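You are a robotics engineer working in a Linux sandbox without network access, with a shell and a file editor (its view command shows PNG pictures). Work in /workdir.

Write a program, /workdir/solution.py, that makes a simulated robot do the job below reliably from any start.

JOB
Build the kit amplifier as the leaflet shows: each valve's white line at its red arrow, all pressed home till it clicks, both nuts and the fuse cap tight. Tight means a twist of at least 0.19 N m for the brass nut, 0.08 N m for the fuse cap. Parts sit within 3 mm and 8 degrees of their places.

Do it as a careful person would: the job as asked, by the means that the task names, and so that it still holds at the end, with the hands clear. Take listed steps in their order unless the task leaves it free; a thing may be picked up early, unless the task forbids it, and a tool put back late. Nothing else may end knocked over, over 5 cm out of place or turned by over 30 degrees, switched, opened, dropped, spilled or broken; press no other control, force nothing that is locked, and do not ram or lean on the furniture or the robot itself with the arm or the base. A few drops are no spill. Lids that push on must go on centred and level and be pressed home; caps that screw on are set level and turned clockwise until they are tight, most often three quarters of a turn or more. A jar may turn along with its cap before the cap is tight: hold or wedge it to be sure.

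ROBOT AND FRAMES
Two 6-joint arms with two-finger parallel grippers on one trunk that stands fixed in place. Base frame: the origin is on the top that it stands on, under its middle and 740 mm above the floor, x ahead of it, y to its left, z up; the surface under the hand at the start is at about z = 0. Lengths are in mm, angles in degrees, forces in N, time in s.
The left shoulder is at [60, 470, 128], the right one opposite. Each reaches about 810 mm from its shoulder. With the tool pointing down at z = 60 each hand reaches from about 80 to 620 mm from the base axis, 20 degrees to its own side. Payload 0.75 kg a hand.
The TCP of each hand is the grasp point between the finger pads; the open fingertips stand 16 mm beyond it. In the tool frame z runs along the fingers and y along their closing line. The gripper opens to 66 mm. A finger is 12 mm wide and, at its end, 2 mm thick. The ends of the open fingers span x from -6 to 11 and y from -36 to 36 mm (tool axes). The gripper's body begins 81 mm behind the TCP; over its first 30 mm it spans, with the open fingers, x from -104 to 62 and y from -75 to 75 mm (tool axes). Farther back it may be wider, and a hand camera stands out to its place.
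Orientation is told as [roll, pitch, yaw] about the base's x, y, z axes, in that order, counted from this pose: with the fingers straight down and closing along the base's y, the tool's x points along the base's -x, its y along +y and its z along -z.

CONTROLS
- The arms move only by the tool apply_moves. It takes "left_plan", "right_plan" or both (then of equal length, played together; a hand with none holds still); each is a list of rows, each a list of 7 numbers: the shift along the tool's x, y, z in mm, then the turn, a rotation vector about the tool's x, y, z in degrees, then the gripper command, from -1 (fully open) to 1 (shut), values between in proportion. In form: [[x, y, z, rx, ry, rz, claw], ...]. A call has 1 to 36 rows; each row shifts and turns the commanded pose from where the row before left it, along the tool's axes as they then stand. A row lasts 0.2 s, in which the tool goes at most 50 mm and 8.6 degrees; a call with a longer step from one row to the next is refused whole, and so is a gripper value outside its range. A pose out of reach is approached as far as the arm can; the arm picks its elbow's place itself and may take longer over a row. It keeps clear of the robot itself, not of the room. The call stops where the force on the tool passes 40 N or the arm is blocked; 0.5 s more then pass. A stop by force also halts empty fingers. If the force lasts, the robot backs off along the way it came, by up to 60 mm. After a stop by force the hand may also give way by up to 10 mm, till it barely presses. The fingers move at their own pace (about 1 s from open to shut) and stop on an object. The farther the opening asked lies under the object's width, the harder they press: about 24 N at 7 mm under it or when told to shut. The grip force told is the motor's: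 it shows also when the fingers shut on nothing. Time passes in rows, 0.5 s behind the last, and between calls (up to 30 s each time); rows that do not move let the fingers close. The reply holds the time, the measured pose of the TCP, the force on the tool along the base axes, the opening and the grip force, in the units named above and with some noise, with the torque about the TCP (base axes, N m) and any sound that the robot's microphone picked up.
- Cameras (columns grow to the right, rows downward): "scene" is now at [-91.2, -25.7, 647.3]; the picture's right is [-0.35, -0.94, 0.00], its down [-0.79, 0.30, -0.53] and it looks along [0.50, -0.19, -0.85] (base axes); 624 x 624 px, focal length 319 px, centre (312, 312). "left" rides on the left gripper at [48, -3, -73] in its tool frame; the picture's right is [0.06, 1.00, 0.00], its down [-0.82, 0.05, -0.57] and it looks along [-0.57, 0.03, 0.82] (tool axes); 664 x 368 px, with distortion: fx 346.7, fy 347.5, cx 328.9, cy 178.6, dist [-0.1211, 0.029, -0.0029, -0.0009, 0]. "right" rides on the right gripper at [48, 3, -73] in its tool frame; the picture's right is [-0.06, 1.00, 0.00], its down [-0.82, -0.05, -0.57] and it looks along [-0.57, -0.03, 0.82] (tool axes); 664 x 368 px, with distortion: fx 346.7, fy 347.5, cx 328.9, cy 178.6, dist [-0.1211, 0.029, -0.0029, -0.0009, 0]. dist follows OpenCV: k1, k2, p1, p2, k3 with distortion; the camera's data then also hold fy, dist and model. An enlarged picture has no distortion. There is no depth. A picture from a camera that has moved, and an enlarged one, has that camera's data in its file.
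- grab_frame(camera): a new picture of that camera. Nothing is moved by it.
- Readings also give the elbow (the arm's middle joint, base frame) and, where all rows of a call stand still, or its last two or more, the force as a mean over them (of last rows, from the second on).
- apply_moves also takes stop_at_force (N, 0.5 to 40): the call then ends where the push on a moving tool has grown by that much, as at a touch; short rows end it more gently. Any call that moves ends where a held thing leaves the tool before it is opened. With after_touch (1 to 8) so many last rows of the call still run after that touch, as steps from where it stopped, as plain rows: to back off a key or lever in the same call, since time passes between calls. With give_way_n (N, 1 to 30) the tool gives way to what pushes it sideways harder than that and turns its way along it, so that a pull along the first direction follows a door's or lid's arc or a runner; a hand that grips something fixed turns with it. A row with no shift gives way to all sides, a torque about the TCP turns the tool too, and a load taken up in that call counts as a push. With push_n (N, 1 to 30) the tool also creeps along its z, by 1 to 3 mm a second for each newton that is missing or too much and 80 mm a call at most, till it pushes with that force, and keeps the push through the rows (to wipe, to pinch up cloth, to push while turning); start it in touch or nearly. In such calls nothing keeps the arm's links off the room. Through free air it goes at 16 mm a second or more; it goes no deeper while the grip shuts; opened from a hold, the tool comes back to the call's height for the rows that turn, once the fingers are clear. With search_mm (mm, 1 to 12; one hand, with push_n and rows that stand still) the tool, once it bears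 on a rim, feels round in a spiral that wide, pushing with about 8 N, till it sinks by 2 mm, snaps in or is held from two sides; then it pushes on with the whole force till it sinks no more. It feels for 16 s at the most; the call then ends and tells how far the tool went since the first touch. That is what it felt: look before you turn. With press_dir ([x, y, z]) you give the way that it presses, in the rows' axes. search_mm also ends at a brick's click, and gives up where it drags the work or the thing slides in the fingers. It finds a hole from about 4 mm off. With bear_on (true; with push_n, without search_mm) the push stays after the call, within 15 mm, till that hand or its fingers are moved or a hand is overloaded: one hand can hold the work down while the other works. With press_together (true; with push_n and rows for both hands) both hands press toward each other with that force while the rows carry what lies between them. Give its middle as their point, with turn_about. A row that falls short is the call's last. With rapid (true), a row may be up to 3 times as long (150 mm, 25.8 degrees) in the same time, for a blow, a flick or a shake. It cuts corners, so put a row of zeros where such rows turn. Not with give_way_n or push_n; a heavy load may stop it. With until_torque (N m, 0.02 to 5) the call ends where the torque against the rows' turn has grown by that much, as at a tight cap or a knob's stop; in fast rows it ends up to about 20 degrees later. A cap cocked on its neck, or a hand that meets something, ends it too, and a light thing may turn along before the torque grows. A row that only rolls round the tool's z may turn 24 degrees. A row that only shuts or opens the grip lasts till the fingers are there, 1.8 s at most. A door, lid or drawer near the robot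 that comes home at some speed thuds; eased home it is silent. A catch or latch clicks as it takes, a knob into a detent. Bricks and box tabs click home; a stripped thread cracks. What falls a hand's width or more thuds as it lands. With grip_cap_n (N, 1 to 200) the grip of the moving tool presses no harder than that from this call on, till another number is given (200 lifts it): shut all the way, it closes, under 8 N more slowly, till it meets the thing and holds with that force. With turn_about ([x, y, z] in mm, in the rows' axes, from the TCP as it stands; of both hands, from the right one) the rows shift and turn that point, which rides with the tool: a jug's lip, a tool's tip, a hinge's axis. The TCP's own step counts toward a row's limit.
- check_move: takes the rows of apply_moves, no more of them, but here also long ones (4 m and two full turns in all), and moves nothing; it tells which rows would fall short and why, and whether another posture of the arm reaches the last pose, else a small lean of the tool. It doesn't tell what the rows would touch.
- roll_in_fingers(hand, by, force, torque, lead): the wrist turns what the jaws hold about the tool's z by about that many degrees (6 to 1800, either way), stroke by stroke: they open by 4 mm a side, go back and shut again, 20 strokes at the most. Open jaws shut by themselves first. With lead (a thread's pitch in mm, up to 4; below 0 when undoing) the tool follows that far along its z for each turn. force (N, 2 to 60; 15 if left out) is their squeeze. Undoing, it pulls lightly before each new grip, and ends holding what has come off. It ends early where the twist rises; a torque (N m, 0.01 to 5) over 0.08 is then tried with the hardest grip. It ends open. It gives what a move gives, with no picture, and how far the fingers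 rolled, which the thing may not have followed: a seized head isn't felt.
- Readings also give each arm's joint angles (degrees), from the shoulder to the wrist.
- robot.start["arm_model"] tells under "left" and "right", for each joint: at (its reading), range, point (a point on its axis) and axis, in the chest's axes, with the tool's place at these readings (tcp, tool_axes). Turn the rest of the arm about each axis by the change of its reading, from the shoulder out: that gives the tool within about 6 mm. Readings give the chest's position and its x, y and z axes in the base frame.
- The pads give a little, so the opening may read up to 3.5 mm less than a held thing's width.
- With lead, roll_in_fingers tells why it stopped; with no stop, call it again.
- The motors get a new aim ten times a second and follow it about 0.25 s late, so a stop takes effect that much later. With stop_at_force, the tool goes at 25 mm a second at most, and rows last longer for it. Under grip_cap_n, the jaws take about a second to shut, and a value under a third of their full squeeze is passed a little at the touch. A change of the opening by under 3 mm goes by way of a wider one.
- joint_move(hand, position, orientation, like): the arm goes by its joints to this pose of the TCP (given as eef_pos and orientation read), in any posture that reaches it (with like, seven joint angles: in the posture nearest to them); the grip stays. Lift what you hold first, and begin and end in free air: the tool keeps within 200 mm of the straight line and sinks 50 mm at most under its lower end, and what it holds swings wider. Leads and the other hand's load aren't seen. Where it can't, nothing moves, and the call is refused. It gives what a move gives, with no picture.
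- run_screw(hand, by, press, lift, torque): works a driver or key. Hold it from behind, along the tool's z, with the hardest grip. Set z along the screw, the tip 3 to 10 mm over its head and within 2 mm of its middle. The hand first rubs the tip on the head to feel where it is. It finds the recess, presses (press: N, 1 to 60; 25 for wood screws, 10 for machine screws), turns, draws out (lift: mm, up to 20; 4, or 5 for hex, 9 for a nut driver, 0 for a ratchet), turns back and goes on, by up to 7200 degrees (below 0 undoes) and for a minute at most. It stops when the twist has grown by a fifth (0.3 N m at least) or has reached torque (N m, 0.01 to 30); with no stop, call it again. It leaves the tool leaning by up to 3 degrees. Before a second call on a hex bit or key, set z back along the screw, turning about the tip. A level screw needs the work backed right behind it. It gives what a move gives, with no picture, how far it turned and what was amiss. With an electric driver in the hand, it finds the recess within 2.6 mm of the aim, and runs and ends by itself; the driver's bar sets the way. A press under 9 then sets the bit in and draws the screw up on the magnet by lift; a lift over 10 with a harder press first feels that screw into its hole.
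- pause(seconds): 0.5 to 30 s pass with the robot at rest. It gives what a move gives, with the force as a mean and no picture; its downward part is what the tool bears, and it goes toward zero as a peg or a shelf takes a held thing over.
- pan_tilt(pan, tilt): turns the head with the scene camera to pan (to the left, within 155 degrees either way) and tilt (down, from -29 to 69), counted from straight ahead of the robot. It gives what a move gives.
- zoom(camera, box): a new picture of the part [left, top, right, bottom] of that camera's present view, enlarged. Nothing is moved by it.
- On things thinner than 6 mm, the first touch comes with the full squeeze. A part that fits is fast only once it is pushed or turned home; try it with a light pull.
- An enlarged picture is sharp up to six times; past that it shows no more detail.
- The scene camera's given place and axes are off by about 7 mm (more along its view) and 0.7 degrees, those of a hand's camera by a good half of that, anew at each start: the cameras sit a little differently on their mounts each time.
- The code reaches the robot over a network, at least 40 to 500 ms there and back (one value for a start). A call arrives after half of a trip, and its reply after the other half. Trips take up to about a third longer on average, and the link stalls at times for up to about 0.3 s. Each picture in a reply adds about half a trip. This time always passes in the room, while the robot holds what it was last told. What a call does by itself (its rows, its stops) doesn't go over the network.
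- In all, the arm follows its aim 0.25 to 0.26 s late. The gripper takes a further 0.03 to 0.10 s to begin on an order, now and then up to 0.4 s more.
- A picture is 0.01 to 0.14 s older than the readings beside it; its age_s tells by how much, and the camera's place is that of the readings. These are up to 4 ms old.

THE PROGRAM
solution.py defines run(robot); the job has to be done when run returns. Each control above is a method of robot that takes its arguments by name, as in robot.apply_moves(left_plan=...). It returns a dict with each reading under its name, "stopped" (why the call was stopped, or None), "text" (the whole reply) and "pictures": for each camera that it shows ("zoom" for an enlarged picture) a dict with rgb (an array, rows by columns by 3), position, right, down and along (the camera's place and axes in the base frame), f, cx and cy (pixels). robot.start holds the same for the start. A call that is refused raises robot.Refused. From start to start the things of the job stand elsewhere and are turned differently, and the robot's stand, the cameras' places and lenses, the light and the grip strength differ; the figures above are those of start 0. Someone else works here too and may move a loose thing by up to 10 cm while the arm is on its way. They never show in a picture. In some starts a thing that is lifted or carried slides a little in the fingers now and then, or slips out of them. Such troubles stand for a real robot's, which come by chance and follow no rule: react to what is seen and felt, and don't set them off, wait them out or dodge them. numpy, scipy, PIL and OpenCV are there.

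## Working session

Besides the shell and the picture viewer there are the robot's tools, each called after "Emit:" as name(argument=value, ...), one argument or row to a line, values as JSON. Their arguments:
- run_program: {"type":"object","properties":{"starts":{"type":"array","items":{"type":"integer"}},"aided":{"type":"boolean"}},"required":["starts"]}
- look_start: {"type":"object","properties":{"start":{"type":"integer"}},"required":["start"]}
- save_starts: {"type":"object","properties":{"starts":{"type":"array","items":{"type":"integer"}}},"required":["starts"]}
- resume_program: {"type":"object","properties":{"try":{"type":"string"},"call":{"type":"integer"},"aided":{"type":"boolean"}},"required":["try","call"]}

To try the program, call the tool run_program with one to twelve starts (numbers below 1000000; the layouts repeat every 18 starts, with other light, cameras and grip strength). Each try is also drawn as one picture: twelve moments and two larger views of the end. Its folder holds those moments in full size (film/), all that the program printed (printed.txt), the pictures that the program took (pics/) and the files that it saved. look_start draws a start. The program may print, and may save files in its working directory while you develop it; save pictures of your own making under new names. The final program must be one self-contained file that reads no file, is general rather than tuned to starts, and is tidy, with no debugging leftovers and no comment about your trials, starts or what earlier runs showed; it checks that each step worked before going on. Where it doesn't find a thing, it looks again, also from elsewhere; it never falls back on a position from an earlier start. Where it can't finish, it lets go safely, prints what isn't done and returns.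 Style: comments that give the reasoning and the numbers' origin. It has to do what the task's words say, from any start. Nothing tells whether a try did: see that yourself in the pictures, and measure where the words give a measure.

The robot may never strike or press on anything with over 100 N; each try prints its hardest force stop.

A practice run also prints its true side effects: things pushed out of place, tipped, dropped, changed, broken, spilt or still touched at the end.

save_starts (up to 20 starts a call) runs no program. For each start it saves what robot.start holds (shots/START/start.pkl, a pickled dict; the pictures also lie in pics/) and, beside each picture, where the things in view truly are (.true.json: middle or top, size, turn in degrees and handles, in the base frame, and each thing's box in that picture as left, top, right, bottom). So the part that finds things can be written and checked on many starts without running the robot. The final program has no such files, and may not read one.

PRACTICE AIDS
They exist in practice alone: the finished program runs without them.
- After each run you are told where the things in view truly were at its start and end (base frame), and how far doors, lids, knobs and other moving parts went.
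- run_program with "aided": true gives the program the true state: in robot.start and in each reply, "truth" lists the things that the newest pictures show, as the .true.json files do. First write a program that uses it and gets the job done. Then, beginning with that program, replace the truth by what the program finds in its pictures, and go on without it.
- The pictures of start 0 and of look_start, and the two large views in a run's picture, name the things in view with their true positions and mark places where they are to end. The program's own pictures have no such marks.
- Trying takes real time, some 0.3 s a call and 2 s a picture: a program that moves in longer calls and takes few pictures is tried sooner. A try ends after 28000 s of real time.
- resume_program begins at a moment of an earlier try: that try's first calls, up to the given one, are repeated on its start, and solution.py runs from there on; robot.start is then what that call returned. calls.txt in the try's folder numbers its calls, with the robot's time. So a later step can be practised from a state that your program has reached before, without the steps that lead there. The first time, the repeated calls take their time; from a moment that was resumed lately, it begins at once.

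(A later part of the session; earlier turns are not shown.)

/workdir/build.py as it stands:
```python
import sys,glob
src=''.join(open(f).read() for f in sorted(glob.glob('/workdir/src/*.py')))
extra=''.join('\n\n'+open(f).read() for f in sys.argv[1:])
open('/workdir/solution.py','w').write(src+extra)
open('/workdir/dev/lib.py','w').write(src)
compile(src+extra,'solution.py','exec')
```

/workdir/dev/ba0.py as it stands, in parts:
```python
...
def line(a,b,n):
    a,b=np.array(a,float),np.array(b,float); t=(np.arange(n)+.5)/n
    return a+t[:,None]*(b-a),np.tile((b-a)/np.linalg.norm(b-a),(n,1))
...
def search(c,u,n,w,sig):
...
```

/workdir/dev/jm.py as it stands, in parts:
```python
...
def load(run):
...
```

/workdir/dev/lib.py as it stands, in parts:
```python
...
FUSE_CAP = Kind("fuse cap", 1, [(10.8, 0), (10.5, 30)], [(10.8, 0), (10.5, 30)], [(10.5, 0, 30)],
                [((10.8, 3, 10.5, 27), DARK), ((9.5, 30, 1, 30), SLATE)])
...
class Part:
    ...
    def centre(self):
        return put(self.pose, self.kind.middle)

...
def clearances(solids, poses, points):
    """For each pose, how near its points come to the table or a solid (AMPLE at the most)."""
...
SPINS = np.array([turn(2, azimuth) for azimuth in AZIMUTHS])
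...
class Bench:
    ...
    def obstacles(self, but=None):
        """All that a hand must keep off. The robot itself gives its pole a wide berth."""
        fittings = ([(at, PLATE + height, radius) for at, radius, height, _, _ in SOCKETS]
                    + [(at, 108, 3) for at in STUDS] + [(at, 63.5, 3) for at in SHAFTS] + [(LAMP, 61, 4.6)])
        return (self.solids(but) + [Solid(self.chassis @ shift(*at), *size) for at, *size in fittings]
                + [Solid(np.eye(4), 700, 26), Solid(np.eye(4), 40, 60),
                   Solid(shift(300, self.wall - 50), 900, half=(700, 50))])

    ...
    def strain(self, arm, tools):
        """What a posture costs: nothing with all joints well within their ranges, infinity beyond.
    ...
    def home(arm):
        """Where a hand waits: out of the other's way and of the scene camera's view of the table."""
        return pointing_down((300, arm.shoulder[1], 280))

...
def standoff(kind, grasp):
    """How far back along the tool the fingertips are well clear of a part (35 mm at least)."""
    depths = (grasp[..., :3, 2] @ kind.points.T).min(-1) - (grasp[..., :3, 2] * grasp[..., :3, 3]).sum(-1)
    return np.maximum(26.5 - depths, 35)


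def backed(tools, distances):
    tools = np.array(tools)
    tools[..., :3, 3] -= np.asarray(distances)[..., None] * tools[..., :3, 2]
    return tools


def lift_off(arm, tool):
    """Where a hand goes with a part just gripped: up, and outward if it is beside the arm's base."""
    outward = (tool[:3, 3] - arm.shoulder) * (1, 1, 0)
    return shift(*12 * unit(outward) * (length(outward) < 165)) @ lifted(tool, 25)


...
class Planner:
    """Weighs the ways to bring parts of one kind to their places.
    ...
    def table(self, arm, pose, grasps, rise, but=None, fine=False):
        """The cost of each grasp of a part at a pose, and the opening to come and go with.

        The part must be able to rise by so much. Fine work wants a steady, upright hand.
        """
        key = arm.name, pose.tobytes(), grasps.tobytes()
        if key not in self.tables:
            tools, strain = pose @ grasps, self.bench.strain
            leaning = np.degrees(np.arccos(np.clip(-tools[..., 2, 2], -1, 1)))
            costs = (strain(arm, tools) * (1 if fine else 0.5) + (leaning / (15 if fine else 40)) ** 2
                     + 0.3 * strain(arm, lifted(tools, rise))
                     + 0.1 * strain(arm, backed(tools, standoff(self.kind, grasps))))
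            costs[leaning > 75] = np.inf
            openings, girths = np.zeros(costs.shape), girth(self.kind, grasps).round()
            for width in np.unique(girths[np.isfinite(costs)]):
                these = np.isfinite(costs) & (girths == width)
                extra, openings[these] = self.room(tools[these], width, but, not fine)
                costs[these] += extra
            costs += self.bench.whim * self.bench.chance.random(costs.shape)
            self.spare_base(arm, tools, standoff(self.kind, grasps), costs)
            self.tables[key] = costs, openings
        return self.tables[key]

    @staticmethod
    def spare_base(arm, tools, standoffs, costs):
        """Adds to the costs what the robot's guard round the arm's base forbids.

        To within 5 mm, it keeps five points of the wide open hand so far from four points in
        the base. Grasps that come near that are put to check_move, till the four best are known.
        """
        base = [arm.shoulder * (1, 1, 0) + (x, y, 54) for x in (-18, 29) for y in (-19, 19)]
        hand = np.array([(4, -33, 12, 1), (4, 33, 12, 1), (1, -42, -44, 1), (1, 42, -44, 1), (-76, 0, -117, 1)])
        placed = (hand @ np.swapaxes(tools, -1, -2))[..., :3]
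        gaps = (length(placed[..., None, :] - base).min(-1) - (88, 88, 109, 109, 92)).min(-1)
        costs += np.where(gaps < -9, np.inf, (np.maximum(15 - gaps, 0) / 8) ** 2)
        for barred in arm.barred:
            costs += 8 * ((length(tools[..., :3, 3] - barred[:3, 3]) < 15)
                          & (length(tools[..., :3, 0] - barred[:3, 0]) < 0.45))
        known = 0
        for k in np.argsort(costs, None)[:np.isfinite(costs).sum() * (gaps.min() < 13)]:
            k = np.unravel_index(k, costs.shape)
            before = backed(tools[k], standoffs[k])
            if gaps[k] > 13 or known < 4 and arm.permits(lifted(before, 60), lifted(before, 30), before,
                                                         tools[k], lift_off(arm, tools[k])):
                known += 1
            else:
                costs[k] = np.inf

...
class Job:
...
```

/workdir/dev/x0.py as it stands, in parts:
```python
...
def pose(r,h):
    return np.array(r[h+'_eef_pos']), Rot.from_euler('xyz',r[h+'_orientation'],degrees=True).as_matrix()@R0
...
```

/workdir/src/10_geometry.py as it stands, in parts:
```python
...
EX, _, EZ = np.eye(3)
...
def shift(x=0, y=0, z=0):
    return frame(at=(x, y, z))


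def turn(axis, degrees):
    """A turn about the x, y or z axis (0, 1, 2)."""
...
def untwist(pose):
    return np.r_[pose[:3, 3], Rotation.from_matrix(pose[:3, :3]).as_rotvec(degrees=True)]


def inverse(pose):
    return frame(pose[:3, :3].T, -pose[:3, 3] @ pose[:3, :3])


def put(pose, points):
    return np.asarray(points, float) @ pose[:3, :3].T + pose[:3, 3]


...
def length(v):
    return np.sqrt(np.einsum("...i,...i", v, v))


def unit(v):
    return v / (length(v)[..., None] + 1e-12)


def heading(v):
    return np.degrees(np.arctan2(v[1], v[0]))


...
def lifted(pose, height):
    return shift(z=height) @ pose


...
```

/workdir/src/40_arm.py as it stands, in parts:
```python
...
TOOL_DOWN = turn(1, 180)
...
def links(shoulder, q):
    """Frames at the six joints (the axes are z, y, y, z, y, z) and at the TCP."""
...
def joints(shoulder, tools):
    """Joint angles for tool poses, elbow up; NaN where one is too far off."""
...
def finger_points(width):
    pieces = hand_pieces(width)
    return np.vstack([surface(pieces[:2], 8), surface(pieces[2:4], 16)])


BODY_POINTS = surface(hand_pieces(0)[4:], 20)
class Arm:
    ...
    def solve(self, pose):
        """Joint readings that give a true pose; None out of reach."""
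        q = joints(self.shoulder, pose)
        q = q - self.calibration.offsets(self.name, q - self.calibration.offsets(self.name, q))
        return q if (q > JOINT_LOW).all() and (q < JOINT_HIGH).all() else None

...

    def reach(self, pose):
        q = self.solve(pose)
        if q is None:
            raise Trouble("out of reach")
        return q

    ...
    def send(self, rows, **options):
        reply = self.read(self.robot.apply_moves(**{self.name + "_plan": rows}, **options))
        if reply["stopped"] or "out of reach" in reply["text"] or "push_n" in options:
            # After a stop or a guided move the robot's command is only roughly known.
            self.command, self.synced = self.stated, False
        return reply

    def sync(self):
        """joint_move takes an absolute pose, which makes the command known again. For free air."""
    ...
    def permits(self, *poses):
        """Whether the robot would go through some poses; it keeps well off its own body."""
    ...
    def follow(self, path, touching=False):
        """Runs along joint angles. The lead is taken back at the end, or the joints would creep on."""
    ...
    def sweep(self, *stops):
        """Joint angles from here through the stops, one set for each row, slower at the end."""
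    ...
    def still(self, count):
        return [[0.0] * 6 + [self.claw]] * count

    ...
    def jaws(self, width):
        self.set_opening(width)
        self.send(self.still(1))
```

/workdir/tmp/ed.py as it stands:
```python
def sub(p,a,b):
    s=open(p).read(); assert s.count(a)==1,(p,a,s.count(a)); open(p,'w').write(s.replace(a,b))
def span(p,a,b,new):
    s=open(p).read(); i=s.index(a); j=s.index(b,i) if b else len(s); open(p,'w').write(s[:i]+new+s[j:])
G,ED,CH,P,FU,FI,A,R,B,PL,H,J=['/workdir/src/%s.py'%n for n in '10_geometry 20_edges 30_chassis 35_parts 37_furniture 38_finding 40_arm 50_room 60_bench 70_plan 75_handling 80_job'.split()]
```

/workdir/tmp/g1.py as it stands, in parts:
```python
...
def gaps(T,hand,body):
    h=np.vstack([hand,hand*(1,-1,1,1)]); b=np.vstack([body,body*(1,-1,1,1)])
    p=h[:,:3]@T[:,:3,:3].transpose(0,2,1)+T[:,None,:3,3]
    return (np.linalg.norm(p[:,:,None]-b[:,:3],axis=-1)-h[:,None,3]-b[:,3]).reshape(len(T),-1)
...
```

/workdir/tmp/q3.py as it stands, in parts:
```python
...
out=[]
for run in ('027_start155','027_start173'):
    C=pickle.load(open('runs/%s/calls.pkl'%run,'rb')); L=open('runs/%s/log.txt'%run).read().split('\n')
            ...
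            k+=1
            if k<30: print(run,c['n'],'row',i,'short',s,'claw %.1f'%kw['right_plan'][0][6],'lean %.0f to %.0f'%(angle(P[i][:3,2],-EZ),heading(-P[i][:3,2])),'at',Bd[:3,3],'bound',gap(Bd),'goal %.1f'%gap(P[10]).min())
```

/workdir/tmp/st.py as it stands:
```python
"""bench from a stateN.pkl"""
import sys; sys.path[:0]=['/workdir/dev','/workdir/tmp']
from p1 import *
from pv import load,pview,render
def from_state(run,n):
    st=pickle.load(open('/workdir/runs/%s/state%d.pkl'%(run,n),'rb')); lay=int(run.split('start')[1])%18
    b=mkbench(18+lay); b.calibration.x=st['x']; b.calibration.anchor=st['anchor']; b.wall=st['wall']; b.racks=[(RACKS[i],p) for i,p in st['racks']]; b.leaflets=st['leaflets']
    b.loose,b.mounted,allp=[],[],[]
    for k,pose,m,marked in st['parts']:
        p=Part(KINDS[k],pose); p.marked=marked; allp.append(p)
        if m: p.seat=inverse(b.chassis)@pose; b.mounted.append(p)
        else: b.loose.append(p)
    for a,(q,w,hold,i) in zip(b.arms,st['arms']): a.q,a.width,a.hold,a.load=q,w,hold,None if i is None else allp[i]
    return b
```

```bash
cd /workdir && cat dev/e5.py; echo ------; cat dev/e6.py; echo -----; grep -n "claw\|width" dev/e4.py tmp/g*.py | head -20
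```

```text
def _tighten(self, part, grasp, span, opening):
    bench, arm = self.bench, self.arm
    travel, pitch, torque = THREADS[part.kind]
    nut=part.kind is NUT
    span=min(span//45*45,270) if span>=45 else span
    if span==270: grasp=turn(2,-10)@grasp
    log('TIGHTEN',part.kind.name,arm.name,'span',span,'open',opening,'tilt %.0f'%angle(grasp[:3,2],-EZ))
    bench.take_turn(arm); arm.set_opening(opening)
    bench.travel(arm, backed(bench.chassis @ part.seat @ grasp, standoff(part.kind, grasp)))
    start = self.sight_chassis() @ part.seat
    turned=0
    def tell(tag,pic=False):
        r=arm.reply; M=np.array(r[arm.name+'_moment'])@arm.pose[:3,2]
        x=''
        if pic:
            bench.look(arm.name); t=true_of(part.kind,put(inverse(world()),start[:3,3])); x=t and (t['yaw'],t['foot_top_z'],t.get('tilt'))
        log('   ',tag,'q7 %.1f'%arm.q[5],'M %.2f'%M,'w',arm.width,'g',r[arm.name+'_gripper_force'],'off',(inverse(start)@arm.pose@inverse(grasp))[:3,3],x)
    def grip(pose):
        arm.line(pose@grasp,8); arm.settle(pose@grasp,0.7); arm.jaws(0)
    def back(pose,gone,to=0):
        arm.jaws(opening); arm.sync()
        arm.follow(np.array([arm.reach(pose @ turn(2, -d) @ grasp) for d in np.linspace(gone, to, int(abs(gone-to) / 20) + 2)]))
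    for _ in range(30):
        pose = lifted(start, -min(pitch * turned / 360, travel))
        grip(pose); tell('grip')
        fast=nut and turned+span<=1900
        degrees=np.arange(0,span+1,15) if fast else np.arange(0,min(span,90)+1,3)
        path = np.array([arm.reach(lifted(pose, -1 - pitch * d / 360) @ turn(2, -d) @ grasp) for d in degrees])
        stopped = arm.follow(path, touching=True, until_torque=0.12 if nut else 0.06)["stopped"]
        gone = degrees[abs(path - arm.q).sum(1).argmin()]
        turned += gone
        tell('stroke gone %d total %d'%(gone,turned),not fast)
        if stopped:
            for k in range(14):
                arm.send([[0,0,0,0,0,1.0,1.0]]*2+arm.still(1)); tell('  step %d'%k,k%3==0)
                if abs(np.array(arm.reply[arm.name+'_moment'])@arm.pose[:3,2])>(0.45 if nut else 0.3): break
            else:
                gone=int(np.round(heading((inverse(pose)@arm.pose@inverse(grasp))[:,0])*-1%360)); back(pose,gone); continue
            tell('end',True)
            gone=-heading((inverse(pose)@arm.pose@inverse(grasp))[:,0])%360
            to=gone%45 if nut else 0
            back(pose,gone,to); tell('released',True)
            p2=pose@turn(2,-to); grip(p2); tell('regrip',True)
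            path = np.array([arm.reach(p2 @ turn(2, -d) @ grasp) for d in np.arange(0,31,1.5)])
            arm.follow(path, touching=True, until_torque=0.22 if nut else 0.1); tell('second',True)
            arm.jaws(opening); tell('open',True)
            break
        back(pose,gone)
    arm.line(backed(arm.pose, standoff(part.kind, grasp)), 9)
    part.seat = lifted(part.seat, -travel)
Handler.tighten=_tighten
ONLY={9:[0,1],13:[7,8],17:[7,8]}
def probe(job):
    b=job.bench; rb=b.robot; a=b.arms[1]; a.sync(); out=[]
    import re
    for r in (110,125,140,155,170,190,210):
      for pitch in (0,-20,-45,20):
        for yaw in range(-150,151,30):
            T0=shift(*a.shoulder[:2])@turn(2,30)@shift(r,0,10)@turn(1,pitch)@turn(2,yaw)@TOOL_DOWN
            if a.solve(T0) is None: continue
            T1=lifted(T0,150); st=untwist(inverse(a.command)@T1); d=T1[:3,:3].T@(-10*EZ)
            try: t=rb.check_move(right_plan=[[*map(float,st),-0.3]]+[[*map(float,d),0,0,0,-0.3]]*15)['text']
            except Exception as e: t=str(e)
            out.append((r,pitch,yaw,T0,t))
    pickle.dump(out,open('probe.pkl','wb'))
if START==4: Job.build=probe
_steps2=steps
def steps():
    s=_steps2()
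    for st in s:
        if st.kind in(TRANSFORMER,NUT): st.places=st.places[1:]
    return s
------
def probe(job):
    b=job.bench; rb=b.robot; a=b.arms[1]; a.sync(); out=[]
    rng=np.random.default_rng(START)
    while len(out)<260:
        az=rng.uniform(-50,90); r=rng.uniform(95,165); z=rng.uniform(10,60); pitch=rng.uniform(-5,62); side=rng.normal(0,18); yaw=rng.choice([rng.uniform(-165,165),rng.uniform(-45,45)])
        T0=shift(*a.shoulder[:2])@turn(2,az)@shift(r,0,z)@turn(1,pitch)@turn(0,side)@turn(2,yaw)@TOOL_DOWN
        if a.solve(T0) is None: continue
        d=unit(put(turn(2,az),EX)*rng.uniform(0.2,1)+EZ*rng.uniform(0,1))
        T1=shift(*(99*d))@T0
        if a.solve(T1) is None: continue
        st=untwist(inverse(a.command)@T1); dd=T1[:3,:3].T@(-3*d); w=rng.choice([25,43])
        cl=1-2*w/66
        try: t=rb.check_move(right_plan=[[*map(float,st),float(cl)]]+[[*map(float,dd),0,0,0,float(cl)]]*33)['text']
        except Exception as e: t=str(e)
        out.append((T1,d,w,t))
    pickle.dump(out,open('probe.pkl','wb'))
Job.build=probe
-----
tmp/g1.py:5:np.set_printoptions(precision=1,suppress=True,linewidth=220)
tmp/g3.py:5:np.set_printoptions(precision=1,suppress=True,linewidth=220)
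```

```bash
cd /workdir && cat > dev/e8.py <<'E'
def probe(job):
    import re
    b=job.bench; rb=b.robot; a=b.arms[1]; a.sync(); a.follow(a.sweep(a.reach(lifted(a.pose,30)),a.reach(b.home(a)))); out=[]
    for w in (66,32):
        a.jaws(w); a.send(a.still(5)); line=[]
        for tilt,head in ((-25,-20),(-25,-40),(25,-20),(25,-40),(-45,-10),(45,-10),(-45,-25),(45,-25),(12,-30),(12,-50),(60,-10),(-60,-10)):
            T0=shift(125,-570,20)@turn(2,head)@turn(1,abs(tilt))@turn(2,0 if tilt>0 else 180)@TOOL_DOWN
            d=unit(np.array([0.6,-0.8,0])); T1=shift(*60*d)@T0
            st=untwist(inverse(a.command)@T1); dd=T1[:3,:3].T@(-80*d)
            t=rb.check_move(right_plan=[[*map(float,st),a.claw],[*map(float,dd),0,0,0,a.claw]])['text']
            m=re.search(r'\(row (\d+): (.*?); short by ([\d.]+)',t); line.append(m and (m[1],m[3]))
        print(w,a.width,line)
Job.build=probe; Job.withdraw=lambda j:None
E
python3 build.py dev/e8.py
```

```text
(no output)
```

Emit:
run_program(
  starts=[155],
)

```text
start 155: the program ran to its end; ended at 15 s after 30 calls; force stops 0; side effects: none; picture: runs/028_start155/film.png
truly, at the start (base frame, mm): amplifier chassis middle [211.0, -126.0, 54.0], turned 86.0 degrees; output transformer middle [409.0, 33.0, 22.0], turned -64.0 degrees; output transformer middle [393.0, 125.0, 22.0], turned -128.0 degrees; fuse middle [310.0, -471.0, 20.0], turned -90.0 degrees; brass nut middle [70.0, 78.0, 7.0], turned 91.0 degrees; brass nut middle [118.0, 84.0, 7.0], turned 149.0 degrees; plug-in capacitor middle [113.0, 230.0, 29.0], turned 74.0 degrees; plug-in capacitor middle [334.0, 303.0, 29.0], turned 43.0 degrees; rectifier valve middle [395.0, -405.0, 57.0], turned -75.0 degrees; small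 valve middle [253.0, -333.0, 29.0], turned 68.0 degrees; small valve middle [349.0, -447.0, 10.0], turned -161.0 degrees; valve shield middle [366.0, -200.0, 24.0], turned -133.0 degrees; valve shield middle [433.0, -238.0, 24.0], turned -70.0 degrees; power valve middle [395.0, -339.0, 53.0], turned -65.0 degrees; power valve middle [565.0, -407.0, 48.0], turned -93.0 degrees; fuse cap middle [135.0, -575.0, 15.0], turned 28.0 degrees
truly, at the end (base frame, mm): amplifier chassis middle [211.0, -126.0, 54.0], turned 86.0 degrees; output transformer middle [409.0, 33.0, 22.0], turned -64.0 degrees; output transformer middle [393.0, 125.0, 22.0], turned -128.0 degrees; fuse middle [310.0, -471.0, 20.0], turned -90.0 degrees; brass nut middle [70.0, 78.0, 7.0], turned 91.0 degrees; brass nut middle [118.0, 84.0, 7.0], turned 149.0 degrees; plug-in capacitor middle [113.0, 230.0, 29.0], turned 74.0 degrees; plug-in capacitor middle [334.0, 303.0, 29.0], turned 43.0 degrees; rectifier valve middle [395.0, -405.0, 57.0], turned -75.0 degrees; small valve middle [253.0, -333.0, 29.0], turned 68.0 degrees; small valve middle [349.0, -447.0, 10.0], turned -161.0 degrees; valve shield middle [366.0, -200.0, 24.0], turned -133.0 degrees; valve shield middle [433.0, -238.0, 24.0], turned -70.0 degrees; power valve middle [395.0, -339.0, 53.0], turned -65.0 degrees; power valve middle [565.0, -407.0, 48.0], turned -93.0 degrees; fuse cap middle [135.0, -575.0, 15.0], turned 28.0 degrees
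66 65.9 [('1', '50.0'), ('1', '29.0'), ('2', '50.0'), ('2', '34.0'), ('1', '49.0'), ('2', '50.0'), ('1', '39.0'), ('2', '42.0'), ('2', '53.0'), ('2', '34.0'), ('2', '48.0'), ('1', '42.0')]
32 31.9 [('1', '50.0'), ('1', '29.0'), ('2', '44.0'), ('2', '32.0'), ('1', '49.0'), ('2', '39.0'), ('1', '39.0'), ('2', '34.0'), ('2', '49.0'), ('2', '36.0'), ('2', '35.0'), ('1', '42.0')]
```

```bash
cd /workdir && cp -r src tmp/src_c15
cd tmp && cat > e50.py <<'E'
from ed import *
sub(PL,"""            self.spare_base(arm, tools, standoff(self.kind, grasps), costs)
""","""            gaps = arm.base_gaps(tools, girths + 9)
            openings = np.where(gaps < 20, np.minimum(openings, girths + 9), openings)
            self.spare_base(arm, tools, standoff(self.kind, grasps), gaps, openings, costs)
""")
span(PL,"    def spare_base(","        costs += np.where(gaps < -9",'''    def spare_base(arm, tools, standoffs, gaps, openings, costs):
        """Adds to the costs what the robot's guard round the arm's base forbids. Grasps that come
        near that are put to check_move, till the four best are known."""
        def permitted(k):
            # check_move goes by the opening that the fingers have now.
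            if not arm.load and abs(arm.width - openings[k]) > 1:
                arm.jaws(openings[k])
            before = backed(tools[k], standoffs[k])
            return arm.permits(lifted(before, 60), lifted(before, 30), before, tools[k], lift_off(arm, tools[k]))

''')
sub(PL,"""            before = backed(tools[k], standoffs[k])
            if gaps[k] > 13 or known < 4 and arm.permits(lifted(before, 60), lifted(before, 30), before,
                                                         tools[k], lift_off(arm, tools[k])):
""","""            if gaps[k] > 13 or known < 4 and permitted(k):
""")
sub(A,"""    def reach(self, pose):
""",'''    def base_gaps(self, tools, openings):
        """How far tool poses are from the robot's guard round this arm's base. To within 8 mm, it
        keeps the fingers' tips and roots and the box on the hand so far from four points in it."""
        base = [self.shoulder * (1, 1, 0) + (x, y, 54) for x in (-18, 29) for y in (-19, 19)]
        hand = np.array([(2, 0, 12, 1), (2, 0, 12, 1), (1, -9, -44, 1), (1, 9, -44, 1), (-76, 0, -117, 1)])
        hand = hand + openings[..., None, None] / 2 * np.outer((-1, 1, -1, 1, 0), (0, 1, 0, 0))
        placed = (hand @ np.swapaxes(tools, -1, -2))[..., :3]
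        return (length(placed[..., None, :] - base).min(-1) - (90, 90, 109, 109, 92)).min(-1)

    def reach(self, pose):
''')
E
python3 e50.py; cd ..; cat > dev/e8.py <<'E'
import pickle
def probe(job):
    import re
    b=job.bench; rb=b.robot; a=b.arms[1]; a.sync(); a.follow(a.sweep(a.reach(lifted(a.pose,30)),a.reach(b.home(a)))); out=[]
    rng=np.random.default_rng(1)
    for w in (15,31,45):
        a.jaws(w); a.send(a.still(5)); n=0
        while n<(160 if w==31 else 50):
            az=rng.uniform(-65,-40) if n%2 else rng.uniform(-60,90); tilt=rng.uniform(5,62); head=az+rng.uniform(-10,50); z=rng.uniform(15,40)
            T0=shift(60,-470)@turn(2,az)@shift(190,0,z)@turn(2,head-az)@turn(1,tilt)@turn(2,rng.choice([0,0,180]))@TOOL_DOWN
            d=put(turn(2,az),EX); T1=shift(*-85*d)@T0
            if a.solve(T0) is None or a.solve(T1) is None: continue
            P=[a.command]+[links(a.shoulder,q)[-1] for q in np.linspace(a.q,a.solve(T0),8)[1:]]+[T1]
            t=rb.check_move(right_plan=[[*map(float,untwist(inverse(p)@q)),a.claw] for p,q in zip(P,P[1:])])['text']
            m=re.search(r'\(row (\d+): (.*?); short by ([\d.]+)',t); n+=1
            if m and m[1]=='8': out.append((w,shift(*float(m[3])*d)@T1,m[2]))
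    pickle.dump(out,open('probe.pkl','wb'))
Job.build=probe; Job.withdraw=lambda j:None
E
python3 build.py dev/e8.py
```

```text
(no output)
```

Emit:
run_program(
  starts=[155],
  aided=true,
)

```text
start 155: the program ran to its end; ended at 74 s after 268 calls; force stops 0; side effects: none; picture: runs/029_start155/film.png
truly, at the start (base frame, mm): amplifier chassis middle [211.0, -126.0, 54.0], turned 86.0 degrees; output transformer middle [409.0, 33.0, 22.0], turned -64.0 degrees; output transformer middle [393.0, 125.0, 22.0], turned -128.0 degrees; fuse middle [310.0, -471.0, 20.0], turned -90.0 degrees; brass nut middle [70.0, 78.0, 7.0], turned 91.0 degrees; brass nut middle [118.0, 84.0, 7.0], turned 149.0 degrees; plug-in capacitor middle [113.0, 230.0, 29.0], turned 74.0 degrees; plug-in capacitor middle [334.0, 303.0, 29.0], turned 43.0 degrees; rectifier valve middle [395.0, -405.0, 57.0], turned -75.0 degrees; small valve middle [253.0, -333.0, 29.0], turned 68.0 degrees; small valve middle [349.0, -447.0, 10.0], turned -161.0 degrees; valve shield middle [366.0, -200.0, 24.0], turned -133.0 degrees; valve shield middle [433.0, -238.0, 24.0], turned -70.0 degrees; power valve middle [395.0, -339.0, 53.0], turned -65.0 degrees; power valve middle [565.0, -407.0, 48.0], turned -93.0 degrees; fuse cap middle [135.0, -575.0, 15.0], turned 28.0 degrees
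truly, at the end (base frame, mm): amplifier chassis middle [211.0, -126.0, 54.0], turned 86.0 degrees; output transformer middle [409.0, 33.0, 22.0], turned -64.0 degrees; output transformer middle [393.0, 125.0, 22.0], turned -128.0 degrees; fuse middle [310.0, -471.0, 20.0], turned -90.0 degrees; brass nut middle [70.0, 78.0, 7.0], turned 91.0 degrees; brass nut middle [118.0, 84.0, 7.0], turned 149.0 degrees; plug-in capacitor middle [113.0, 230.0, 29.0], turned 74.0 degrees; plug-in capacitor middle [334.0, 303.0, 29.0], turned 43.0 degrees; rectifier valve middle [395.0, -405.0, 57.0], turned -75.0 degrees; small valve middle [253.0, -333.0, 29.0], turned 68.0 degrees; small valve middle [349.0, -447.0, 10.0], turned -161.0 degrees; valve shield middle [366.0, -200.0, 24.0], turned -133.0 degrees; valve shield middle [433.0, -238.0, 24.0], turned -70.0 degrees; power valve middle [395.0, -339.0, 53.0], turned -65.0 degrees; power valve middle [565.0, -407.0, 48.0], turned -93.0 degrees; fuse cap middle [135.0, -575.0, 15.0], turned 28.0 degrees
```

```bash
cd /workdir && python3 build.py && cat > tmp/q4.py <<'E'
from st import *
from scipy.optimize import least_squares
np.set_printoptions(precision=1,suppress=True,linewidth=200)
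D=[d for d in pickle.load(open('runs/029_start155/probe.pkl','rb')) if 'body' in d[2]]; print(len(D))
b=from_state('027_start155',164); a=b.arms[1]
W=np.array([d[0] for d in D],float); T=np.array([d[1] for d in D])
g=a.base_gaps(T,W); az=np.degrees(np.arctan2(T[:,1,3]+470,T[:,0,3]-60))
for w in (15,31,45):
  for lo,hi in ((-70,-40),(-40,0),(0,45),(45,91)):
    m=(W==w)&(az>lo)&(az<=hi); print(w,lo,m.sum(),np.percentile(g[m],[0,10,50,90,100]) if m.any() else '')
def model(p,T,W):
    base=[a.shoulder*(1,1,0)+(x,y,p[0]) for x in (p[1],p[2]) for y in (-p[3],p[3])]
    hand=np.array([(p[4],-p[5],p[6],1),(p[4],p[5],p[6],1),(p[7],-p[8],p[9],1),(p[7],p[8],p[9],1),(-76,0,-117,1)])+W[:,None,None]/2*np.outer((-1,1,-1,1,0),(0,1,0,0))
    return (length((hand@np.swapaxes(T,-1,-2))[...,:3][...,None,:]-base).min(-1)-(p[10],p[10],p[11],p[11],92))
p0=np.array([54,-18,29,19,2,0,12,1,9,-44,90,109.])
r=least_squares(lambda p:np.r_[model(p,T,W).min(-1),(p-p0)*0.05],p0,loss='soft_l1'); print(r.x, np.percentile(model(r.x,T,W).min(-1),[0,5,25,50,75,95,100]),np.bincount(model(r.x,T,W).argmin(-1)))
E
python3 tmp/q4.py
```

```text
260
15 -70 30 [-2.2  0.3  2.6  4.7  6.1]
15 -40 4 [0.9 1.8 4.5 6.5 7.1]
15 0 6 [-1.7 -1.3  1.4  5.4  6.2]
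15 45 10 [-2.8 -2.6  4.8 12.8 13.1]
31 -70 94 [-1.3 -0.1  2.9  5.4  8.9]
31 -40 24 [-2.3 -1.1  2.5  6.7  9.2]
31 0 23 [-3.9 -0.5  2.4  4.1  5.7]
31 45 19 [-3.2 -2.8  1.8  5.5 11.6]
45 -70 29 [-2.6 -0.7  2.9  5.7  6.4]
45 -40 4 [1.2 1.4 2.2 3.1 3.2]
45 0 8 [-1.2  0.6  4.4  6.6  7.8]
45 45 9 [-1.8  0.3  5.3  8.2  8.3]
[ 66.9  -8.8  27.6  18.7   1.9   0.9   8.6   0.8  16.2 -48.6  99.6 112.3] [-6.5 -3.5 -1.2 -0.   1.3  3.5 10.1] [ 13 113  33 101]
```

```bash
cd /workdir && cat > tmp/q2.py <<'E'
from st import *
np.set_printoptions(precision=1,suppress=True,linewidth=200)
b=from_state('027_start155',164); p=[p for p in b.loose if p.kind is FUSE_CAP and p.centre[1]<0][0]; a=b.arms[1]
P=[ 66.9,-8.8,27.6,18.7,1.9,0.9,8.6,0.8,16.2,-48.6,99.6,112.3]
def model(T,W,p=P):
    base=[a.shoulder*(1,1,0)+(x,y,p[0]) for x in (p[1],p[2]) for y in (-p[3],p[3])]
    hand=np.array([(p[4],-p[5],p[6],1),(p[4],p[5],p[6],1),(p[7],-p[8],p[9],1),(p[7],p[8],p[9],1),(-76,0,-117,1)])+W/2*np.outer((-1,1,-1,1,0),(0,1,0,0))
    return (length((hand@np.swapaxes(T,-1,-2))[...,:3][...,None,:]-base).min(-1)-(p[10],p[10],p[11],p[11],92))
rows=[(h,d,t,x,0) for h in (7.5,13,22) for t in (18,-18,35,-35,52,-52) for d in (12,13.5) for x in (0,3.5,-3.5)]
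G=SPINS@np.array([shift(z=h)@turn(1,t)@TOOL_DOWN@shift(x,y,-d) for h,d,t,x,y in rows])[:,None]
for G,rows in ((Planner(b,FUSE_CAP).all_grasps,range(999)),(G,rows)):
    T=p.pose@G; st=b.strain(a,T); g=model(T,31).min(-1); ln=np.degrees(np.arccos(np.clip(-T[...,2,2],-1,1)))
    body=clearances(b.obstacles(p),T.reshape(-1,4,4),BODY_POINTS).reshape(g.shape)
    fing=clearances(b.obstacles(p),lifted(T.reshape(-1,4,4),3),finger_points(31)).reshape(g.shape)
    ok=np.isfinite(st)&(body>3)&(ln<75)&(fing>4); q=joints(a.shoulder,T); print()
    for k in np.argsort(-np.where(ok,g,-99),None)[:9]:
        k=np.unravel_index(k,g.shape); r=a.solve(T[k]); print(rows[k[0]],'gap',model(T[k],31),'read',None if r is None else model(links(a.shoulder,r)[-1],31).min().round(1),'lean %.0f to %.0f'%(ln[k],heading(-T[k][:3,2])),'strain %.1f body %.0f fing %.0f'%(st[k],body[k],fing[k]),q[k])
E
python3 tmp/q2.py
```

```text
33 gap [ 3.8 22.1  8.3 37.7 64.4] read 6.0 lean 45 to -20 strain 1.2 body 20 fing 9 [-35.5   8.3 139.1 -11.2  76.8 171.5]
18 gap [ 21.5   3.1  37.1   7.7 135.4] read 5.4 lean 45 to -20 strain 0.1 body 6 fing 4 [-35.5   9.3 139.2 -11.3  75.7  -8.3]
43 gap [ 1.2 19.8  8.  37.4 67.6] read 5.7 lean 45 to -20 strain 1.2 body 20 fing 14 [-35.5   7.2 138.9 -11.2  78.  171.2]
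33 gap [ 1.4 23.1  0.7 36.5 61.4] read -0.3 lean 45 to -10 strain 0.8 body 20 fing 9 [-30.    7.2 140.8 -14.5  75.7 169.2]
28 gap [ 19.3   0.5  36.7   7.1 135. ] read 4.9 lean 45 to -20 strain 0.1 body 12 fing 9 [-35.5   8.3 139.1 -11.2  76.8  -8.5]
65 gap [ 3.1 17.8  0.4 25.4 43.3] read -4.1 lean 25 to -30 strain 0.9 body 20 fing 18 [-44.   -9.7 146.6  -6.3  67.5 169.7]
18 gap [ 22.8   1.   36.1   0.1 127.6] read -0.8 lean 45 to -10 strain 0.1 body 6 fing 4 [-30.    8.3 140.9 -14.5  74.5 -10.5]
73 gap [ 7.8 21.9 -0.  25.  35.3] read -4.7 lean 25 to -30 strain 0.9 body 20 fing 8 [-44.   -7.6 147.4  -6.5  64.7 170.1]
3 gap [ 10.3  -0.5  18.6   0.8 125.4] read -4.8 lean 25 to -40 strain 0.0 body 4 fing 17 [-48.4  -9.4 146.9  -3.8  67.2  -6.1]

(13, 13.5, 35, -3.5, 0) gap [ 19.6   5.1  31.9   8.3 134.9] read 4.3 lean 35 to -30 strain 0.0 body 12 fing 8 [-42.1   1.2 142.2  -7.3  71.2  -7.6]
(13, 12, 35, -3.5, 0) gap [ 19.5   5.   31.2   7.5 134. ] read 3.5 lean 35 to -30 strain 0.0 body 13 fing 7 [-42.2   1.3 142.4  -7.4  70.8  -7.6]
(7.5, 13.5, 35, 0, 0) gap [ 19.1   4.6  29.6   5.6 132. ] read 1.6 lean 35 to -30 strain 0.0 body 14 fing 5 [-42.3   1.5 142.9  -7.5  70.1  -7.6]
(13, 13.5, -52, 3.5, 0) gap [ 4.5 25.7  8.2 42.4 70.4] read 7.5 lean 52 to -10 strain 1.2 body 13 fing 6 [-28.6  13.9 137.3 -14.8  79.6 171. ]
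(13, 12, -52, 3.5, 0) gap [ 4.2 25.5  7.3 41.6 69. ] read 6.5 lean 52 to -10 strain 1.2 body 12 fing 5 [-28.7  14.  137.6 -14.9  79.3 171.1]
(13, 13.5, -35, 3.5, 0) gap [ 6.  23.9  2.8 33.3 51. ] read -0.1 lean 35 to -20 strain 0.8 body 20 fing 8 [-37.2   0.4 143.3 -10.3  70.4 169.3]
(13, 12, -35, 3.5, 0) gap [ 6.  23.9  2.  32.7 49.7] read -0.8 lean 35 to -20 strain 0.8 body 20 fing 6 [-37.2   0.5 143.5 -10.4  70.1 169.3]
(13, 13.5, 35, 0, 0) gap [ 16.7   1.8  29.4   5.4 132.2] read 1.4 lean 35 to -30 strain 0.0 body 14 fing 10 [-42.3   0.4 142.6  -7.4  71.5  -7.8]
(22, 13.5, -35, 3.5, 0) gap [ 1.8 20.4  2.7 33.2 57.1] read -0.1 lean 35 to -20 strain 0.8 body 20 fing 17 [-37.2  -1.4 142.8 -10.2  72.6 168.9]
```

```bash
cd /workdir && grep -c "no clear way" runs/02[3-7]*/log.txt | grep -v ":0"; grep -B3 "no clear way" runs/026_start147/log.txt | cut -c1-220 | head -30; cat src/35_parts.py | sed -n 1,139p
```

```text
runs/023_start80/log.txt:1
runs/026_start147/log.txt:2
runs/027_start164/log.txt:1
runs/027_start171/log.txt:5
runs/027_start173/log.txt:2
1207.3 #669    hold [-0.1 -0.1  0.   0.2  0.5 -0. ] true-mine [ 0.4 -1.4 -1.3] yaw 179 tilt 90 z [11.0, 35.0]
1212.2 #671      dip(2) 1.5 miss [ 0.6 -0.9]  F [-0.1, -3.7, 5.0] [0.13, 0.08, 0.04] w 19.8 
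1215.3 #673 PICK small valve left at [ 105.3 -154.6   10.4] lean 90 tilt 45 open 39.0 score 0.52
1224.1 #674 TROUBLE no clear way ['route', 'travel', 'pick', 'deliver', 'advance']
--
1224.1 #676    chassis scene sup 0.81 hits 362 [-0.1  0.1  0.1  0.  -0.  -0. ]  () 
1224.1 #684    missing [] racks 3 leaflets 2 fallen ['small valve'] min score 0.52
1224.1 #684 PICK small valve left at [ 105.3 -154.6   10.4] lean 90 tilt 45 open 39.0 score 0.52
1224.1 #684 TROUBLE no clear way ['route', 'travel', 'pick', 'deliver', 'advance']


# ---------------------------------------------------------------------------------------------
# The parts. Each is round about its z axis, which runs from its foot to its top. A valve's white
# line faces its -y and a knob's pointer its +y, so that when seated they have the chassis's axes.
# ---------------------------------------------------------------------------------------------

class Kind:
    """What a kind of part looks like.

    profile: (radius, height) from the foot up. rings: the circles that show as edges.
    opaque: drums (radius, foot, top) that hide what is behind them.
    paints: bands (radius, height, radius, height) with their colour.
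    dome: the profile of the mirror inside a valve's top.
    """

    def __init__(self, name, count, profile, rings, opaque, paints, dome=()):
        self.name, self.count, self.paints = name, count, paints
        self.profile = np.array(profile, float)
        self.radius, self.height = self.profile.max(0)
        self.middle, self.outlines = self.height / 2 * EZ, {}
        spacing = np.clip(self.height / 30, 1.5, 2.5)
        self.opaque = [Solid(shift(z=foot + 0.2), top - foot - 0.4, r - 0.4)
                       for r, foot, top in opaque]
        self.rings = np.vstack([arc(0, 0, z, r, int(6.3 * r / spacing) + 2) for r, z in rings])
        sides, bends = [], []
        for line in filter(len, (profile, dome)):
            line = np.array([(0, line[0][1]), *line, (0, line[-1][1])], float)
            ways = unit(np.diff(line, axis=0))
            sides += [stroke((*a, 0), (*b, 0), int(length(b - a) / spacing + 0.7))[:, [0, 1, 3, 4]]
                      for a, b in zip(line, line[1:]) if b[1] > a[1]]
            for (r, z), below, above in zip(line[1:], ways, ways[1:]):
                if (r, z) not in rings and below[0] * above[1] > below[1] * above[0]:
                    rows = arc(0, 0, z, r, int(6.3 * r / spacing) + 2)
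                    normals = [way[1] * unit(rows[:, :3] * (1, 1, 0)) - way[0] * EZ
                               for way in (below, above)]
                    bends.append(np.hstack([rows, *normals]))
        self.sides, self.bends = np.vstack(sides), np.vstack(bends + [np.zeros((0, 12))])
        self.points = np.vstack([arc(0, 0, z, np.interp(z, *self.profile.T[::-1]), 12)[:, :3]
                                 for z in np.linspace(0, self.height, int(self.height / 7) + 2)])

    def outline(self, eye):
        """The edges seen from a point in the part's frame. Those from 2 degrees and a tenth of
        the distance away are as good, and the part is round, so each is worked out only once."""
        way = eye - self.middle
        key = round(heading((length(way[:2]), way[2])) / 2), round(10 * np.log(length(way)))
        if key not in self.outlines:
            self.outlines[key] = self.edges_from(
                self.middle + put(turn(1, -2 * key[0]), np.exp(key[1] / 10) * EX))
        return moved(turn(2, heading(way)), self.outlines[key])

    def edges_from(self, eye):
        sight = eye - self.bends[:, :3]
        grazed = (sight * self.bends[:, 6:9]).sum(1) * (sight * self.bends[:, 9:]).sum(1) < 0
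        edges = [self.rings, self.bends[grazed, :6]]
        # A side is seen edge-on where its normal stands square to the line of sight.
        r, z, outward, upward = self.sides.T
        cosine = (r + outward / upward * (eye[2] - z)) / max(length(eye[:2]), 1e-6)
        for sign in (-1, 1):
            a = np.arctan2(eye[1], eye[0]) + sign * np.arccos(np.clip(cosine, -1, 1))
            c, s = np.cos(a), np.sin(a)
            edges.append(np.stack([r * c, r * s, z, outward * c, outward * s, upward], 1)
                         [abs(cosine) < 0.97])
        edges = np.vstack(edges)
        # Foreshortened edges keep a fitting share of their samples, spread by the golden ratio.
        share = length(np.cross(edges[:, 3:], unit(eye - edges[:, :3])))
        return unhidden(edges[np.arange(len(edges)) * 0.618 % 1 < share], eye, self.opaque)

    def solid(self, pose):
        return Solid(pose, self.height, self.radius)

    def painted(self, eye):
        """For each paint, points of it that face the eye."""
        for (r0, z0, r1, z1), colour in self.paints:
            points = np.vstack([arc(0, 0, z0 + k * (z1 - z0), r0 + k * (r1 - r0), 24)[:, :3]
                                for k in (0.2, 0.5, 0.8)])
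            normals = unit(points * (1, 1, 0)) * (z1 - z0) - EZ * (r1 - r0)
            # Seen at a slant, bare metal mirrors what is round it.
            facing = (unit(normals) * unit(eye - points)).sum(1) > (0.45 if colour is COPPER else 0.2)
            yield unhidden(points[facing], eye, self.opaque), colour


# A colour is a range of log(red / green), log(blue / green) and log(brightness), wide enough for
# sun and shade and for the cameras' colour casts.
DARK = (-0.35, 0.4), (-0.5, 0.3), (0, 4.2)
SLATE = (-0.2, 0.1), (-0.1, 0.18), (3.2, 4.8)
WHITE = (-0.18, 0.16), (-0.18, 0.12), (4.3, 6)
CREAM = (-0.13, 0.12), (-0.24, 0.02), (4.85, 6)
PALE = (-0.18, 0.3), (-0.45, 0.12), (4.2, 6)
GOLD = (-0.05, 0.33), (-1.15, -0.6), (3.8, 5.6)
COPPER = (0.45, 1.05), (-1.3, -0.45), (2.8, 4.8)
RED = (0.8, 2), (-0.55, 0.3), (2.8, 4.8)
BRICK = (0.45, 2), (-0.4, 0.3), (2.8, 4.8)
BLUE = (-0.8, 0.1), (0.25, 0.8), (3.3, 5.1)
WOOD = (0.05, 0.32), (-0.5, -0.1), (4, 5.4)
PLAIN = SLATE, CREAM, GOLD, BLUE

TRANSFORMER = Kind("transformer", 2, [(27.5, 0), (27.5, 41.5), (25.5, 44)],
                   [(27.5, 0), (27.5, 7.8), (27.5, 14), (26.5, 43), (3.3, 44)], [(27.5, 0, 42)],
                   [((27.5, 16, 27.5, 40), DARK), ((24, 44, 6, 44), SLATE)])
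NUT = Kind("brass nut", 2, [(7.8, 0), (7.8, 4), (12.5, 4), (12.5, 13)],
           [(12.5, 4), (12.5, 13), (3, 13)], [(12.5, 4, 13)], [((11.5, 13, 4, 13), GOLD), ((8.5, 4, 11.5, 4), GOLD)])
CAPACITOR = Kind("capacitor", 2, [(8, 0), (8, 8), (14, 8), (14, 58)],
                 [(14, 8), (14, 13.2), (14, 16.4), (14, 58), (11.5, 58)], [(14, 8, 58)],
                 [((14, 20, 14, 55), BLUE), ((10, 58, 1, 58), WHITE)])
RECTIFIER = Kind("rectifier valve", 1,
                 [(9.3, 0), (9.3, 10), (16, 10), (16, 28.5), (13.5, 28.5), (18.3, 63), (13, 82),
                  (12.7, 94), (10, 98), (3, 102)],
                 [(16, 10), (16, 28.5), (11.6, 38), (11.6, 81.5), (11, 92.5)],
                 [(16, 10, 28.5), (6, 38, 81), (11.6, 81, 82), (11, 92.5, 95.5), (8, 95, 98)],
                 [((16, 12, 16, 27), BRICK)],
                 [(11, 92.5), (9.8, 96), (3.5, 99)])
POWER_VALVE = Kind("power valve", 2,
                   [(9.3, 0), (9.3, 10), (16, 10), (16, 28.3), (14.6, 28.3), (14.6, 83), (12.5, 90),
                    (4, 95)],
                   [(16, 10), (16, 28.3), (11.9, 37), (11.9, 76.3), (11.2, 85.5)],
                   [(16, 10, 28.3), (6, 37, 76), (11.9, 75.8, 76.8), (11.2, 85.5, 88), (8, 88, 91)],
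                   [((16, 12, 16, 27), DARK)],
                   [(11.2, 85.5), (9, 89.5), (3, 92)])
SMALL_VALVE = Kind("small valve", 2,
                   [(5.6, 0), (5.6, 7), (10.3, 7), (10.4, 49), (7.5, 54.5), (2, 57)],
                   [(10.3, 7), (10.2, 12), (8.4, 18), (8.4, 44.7), (8.2, 46.8)],
                   [(10.2, 7, 12), (4.5, 18, 44), (8.4, 44.2, 45.2), (8.2, 46.8, 50), (6, 50, 52.5)],
                   [((10.2, 7.5, 10.2, 11.5), DARK)],
                   [(8.2, 46.8), (7.4, 50.5), (2, 53.7)])
SHIELD = Kind("valve shield", 2, [(14.1, 0), (14.1, 48)],
              [(14.1, 0), (14.1, 10.5), (14.1, 37.7), (14.1, 48), (12, 48)], [(14.1, 0, 48)],
              [((14.1, 12, 14.1, 47), COPPER), ((14.1, 48, 12, 48), COPPER), ((11, 48, 6, 48), COPPER)])
FUSE = Kind("fuse", 1, [(3.1, 0), (3.1, 32)], [(3.1, 26.3), (3.1, 32), (3.1, 5.5), (3.1, 0)], [(3.1, 0, 32)],
            [((3, 15, 3, 26), WHITE)])
FUSE_CAP = Kind("fuse cap", 1, [(10.8, 0), (10.5, 30)], [(10.8, 0), (10.5, 30)], [(10.5, 0, 30)],
                [((10.8, 3, 10.5, 27), DARK), ((9.5, 30, 1, 30), SLATE)])
JEWEL = Kind("lamp lens", 1, [(9, 0), (9, 11), (4, 17)], [(9, 0), (9, 11)], [(9, 0, 11), (6, 11, 14)],
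             [((8.5, 11.5, 4, 17), RED), ((9, 1, 9, 10), RED)])
KNOB = Kind("pointer knob", 2, [(14, 0), (13.3, 16.5), (11.5, 18.7)], [(14, 0), (12.5, 17.7)],
            [(13.4, 0, 17)], [((11, 18.7, 2, 18.7), CREAM), ((14, 1, 13.4, 16), PALE)])
KINDS = [TRANSFORMER, NUT, CAPACITOR, RECTIFIER, SMALL_VALVE, SHIELD, POWER_VALVE, FUSE, FUSE_CAP,
         JEWEL, KNOB]
FLAT_TOPPED = TRANSFORMER, NUT, CAPACITOR, FUSE_CAP, KNOB
```

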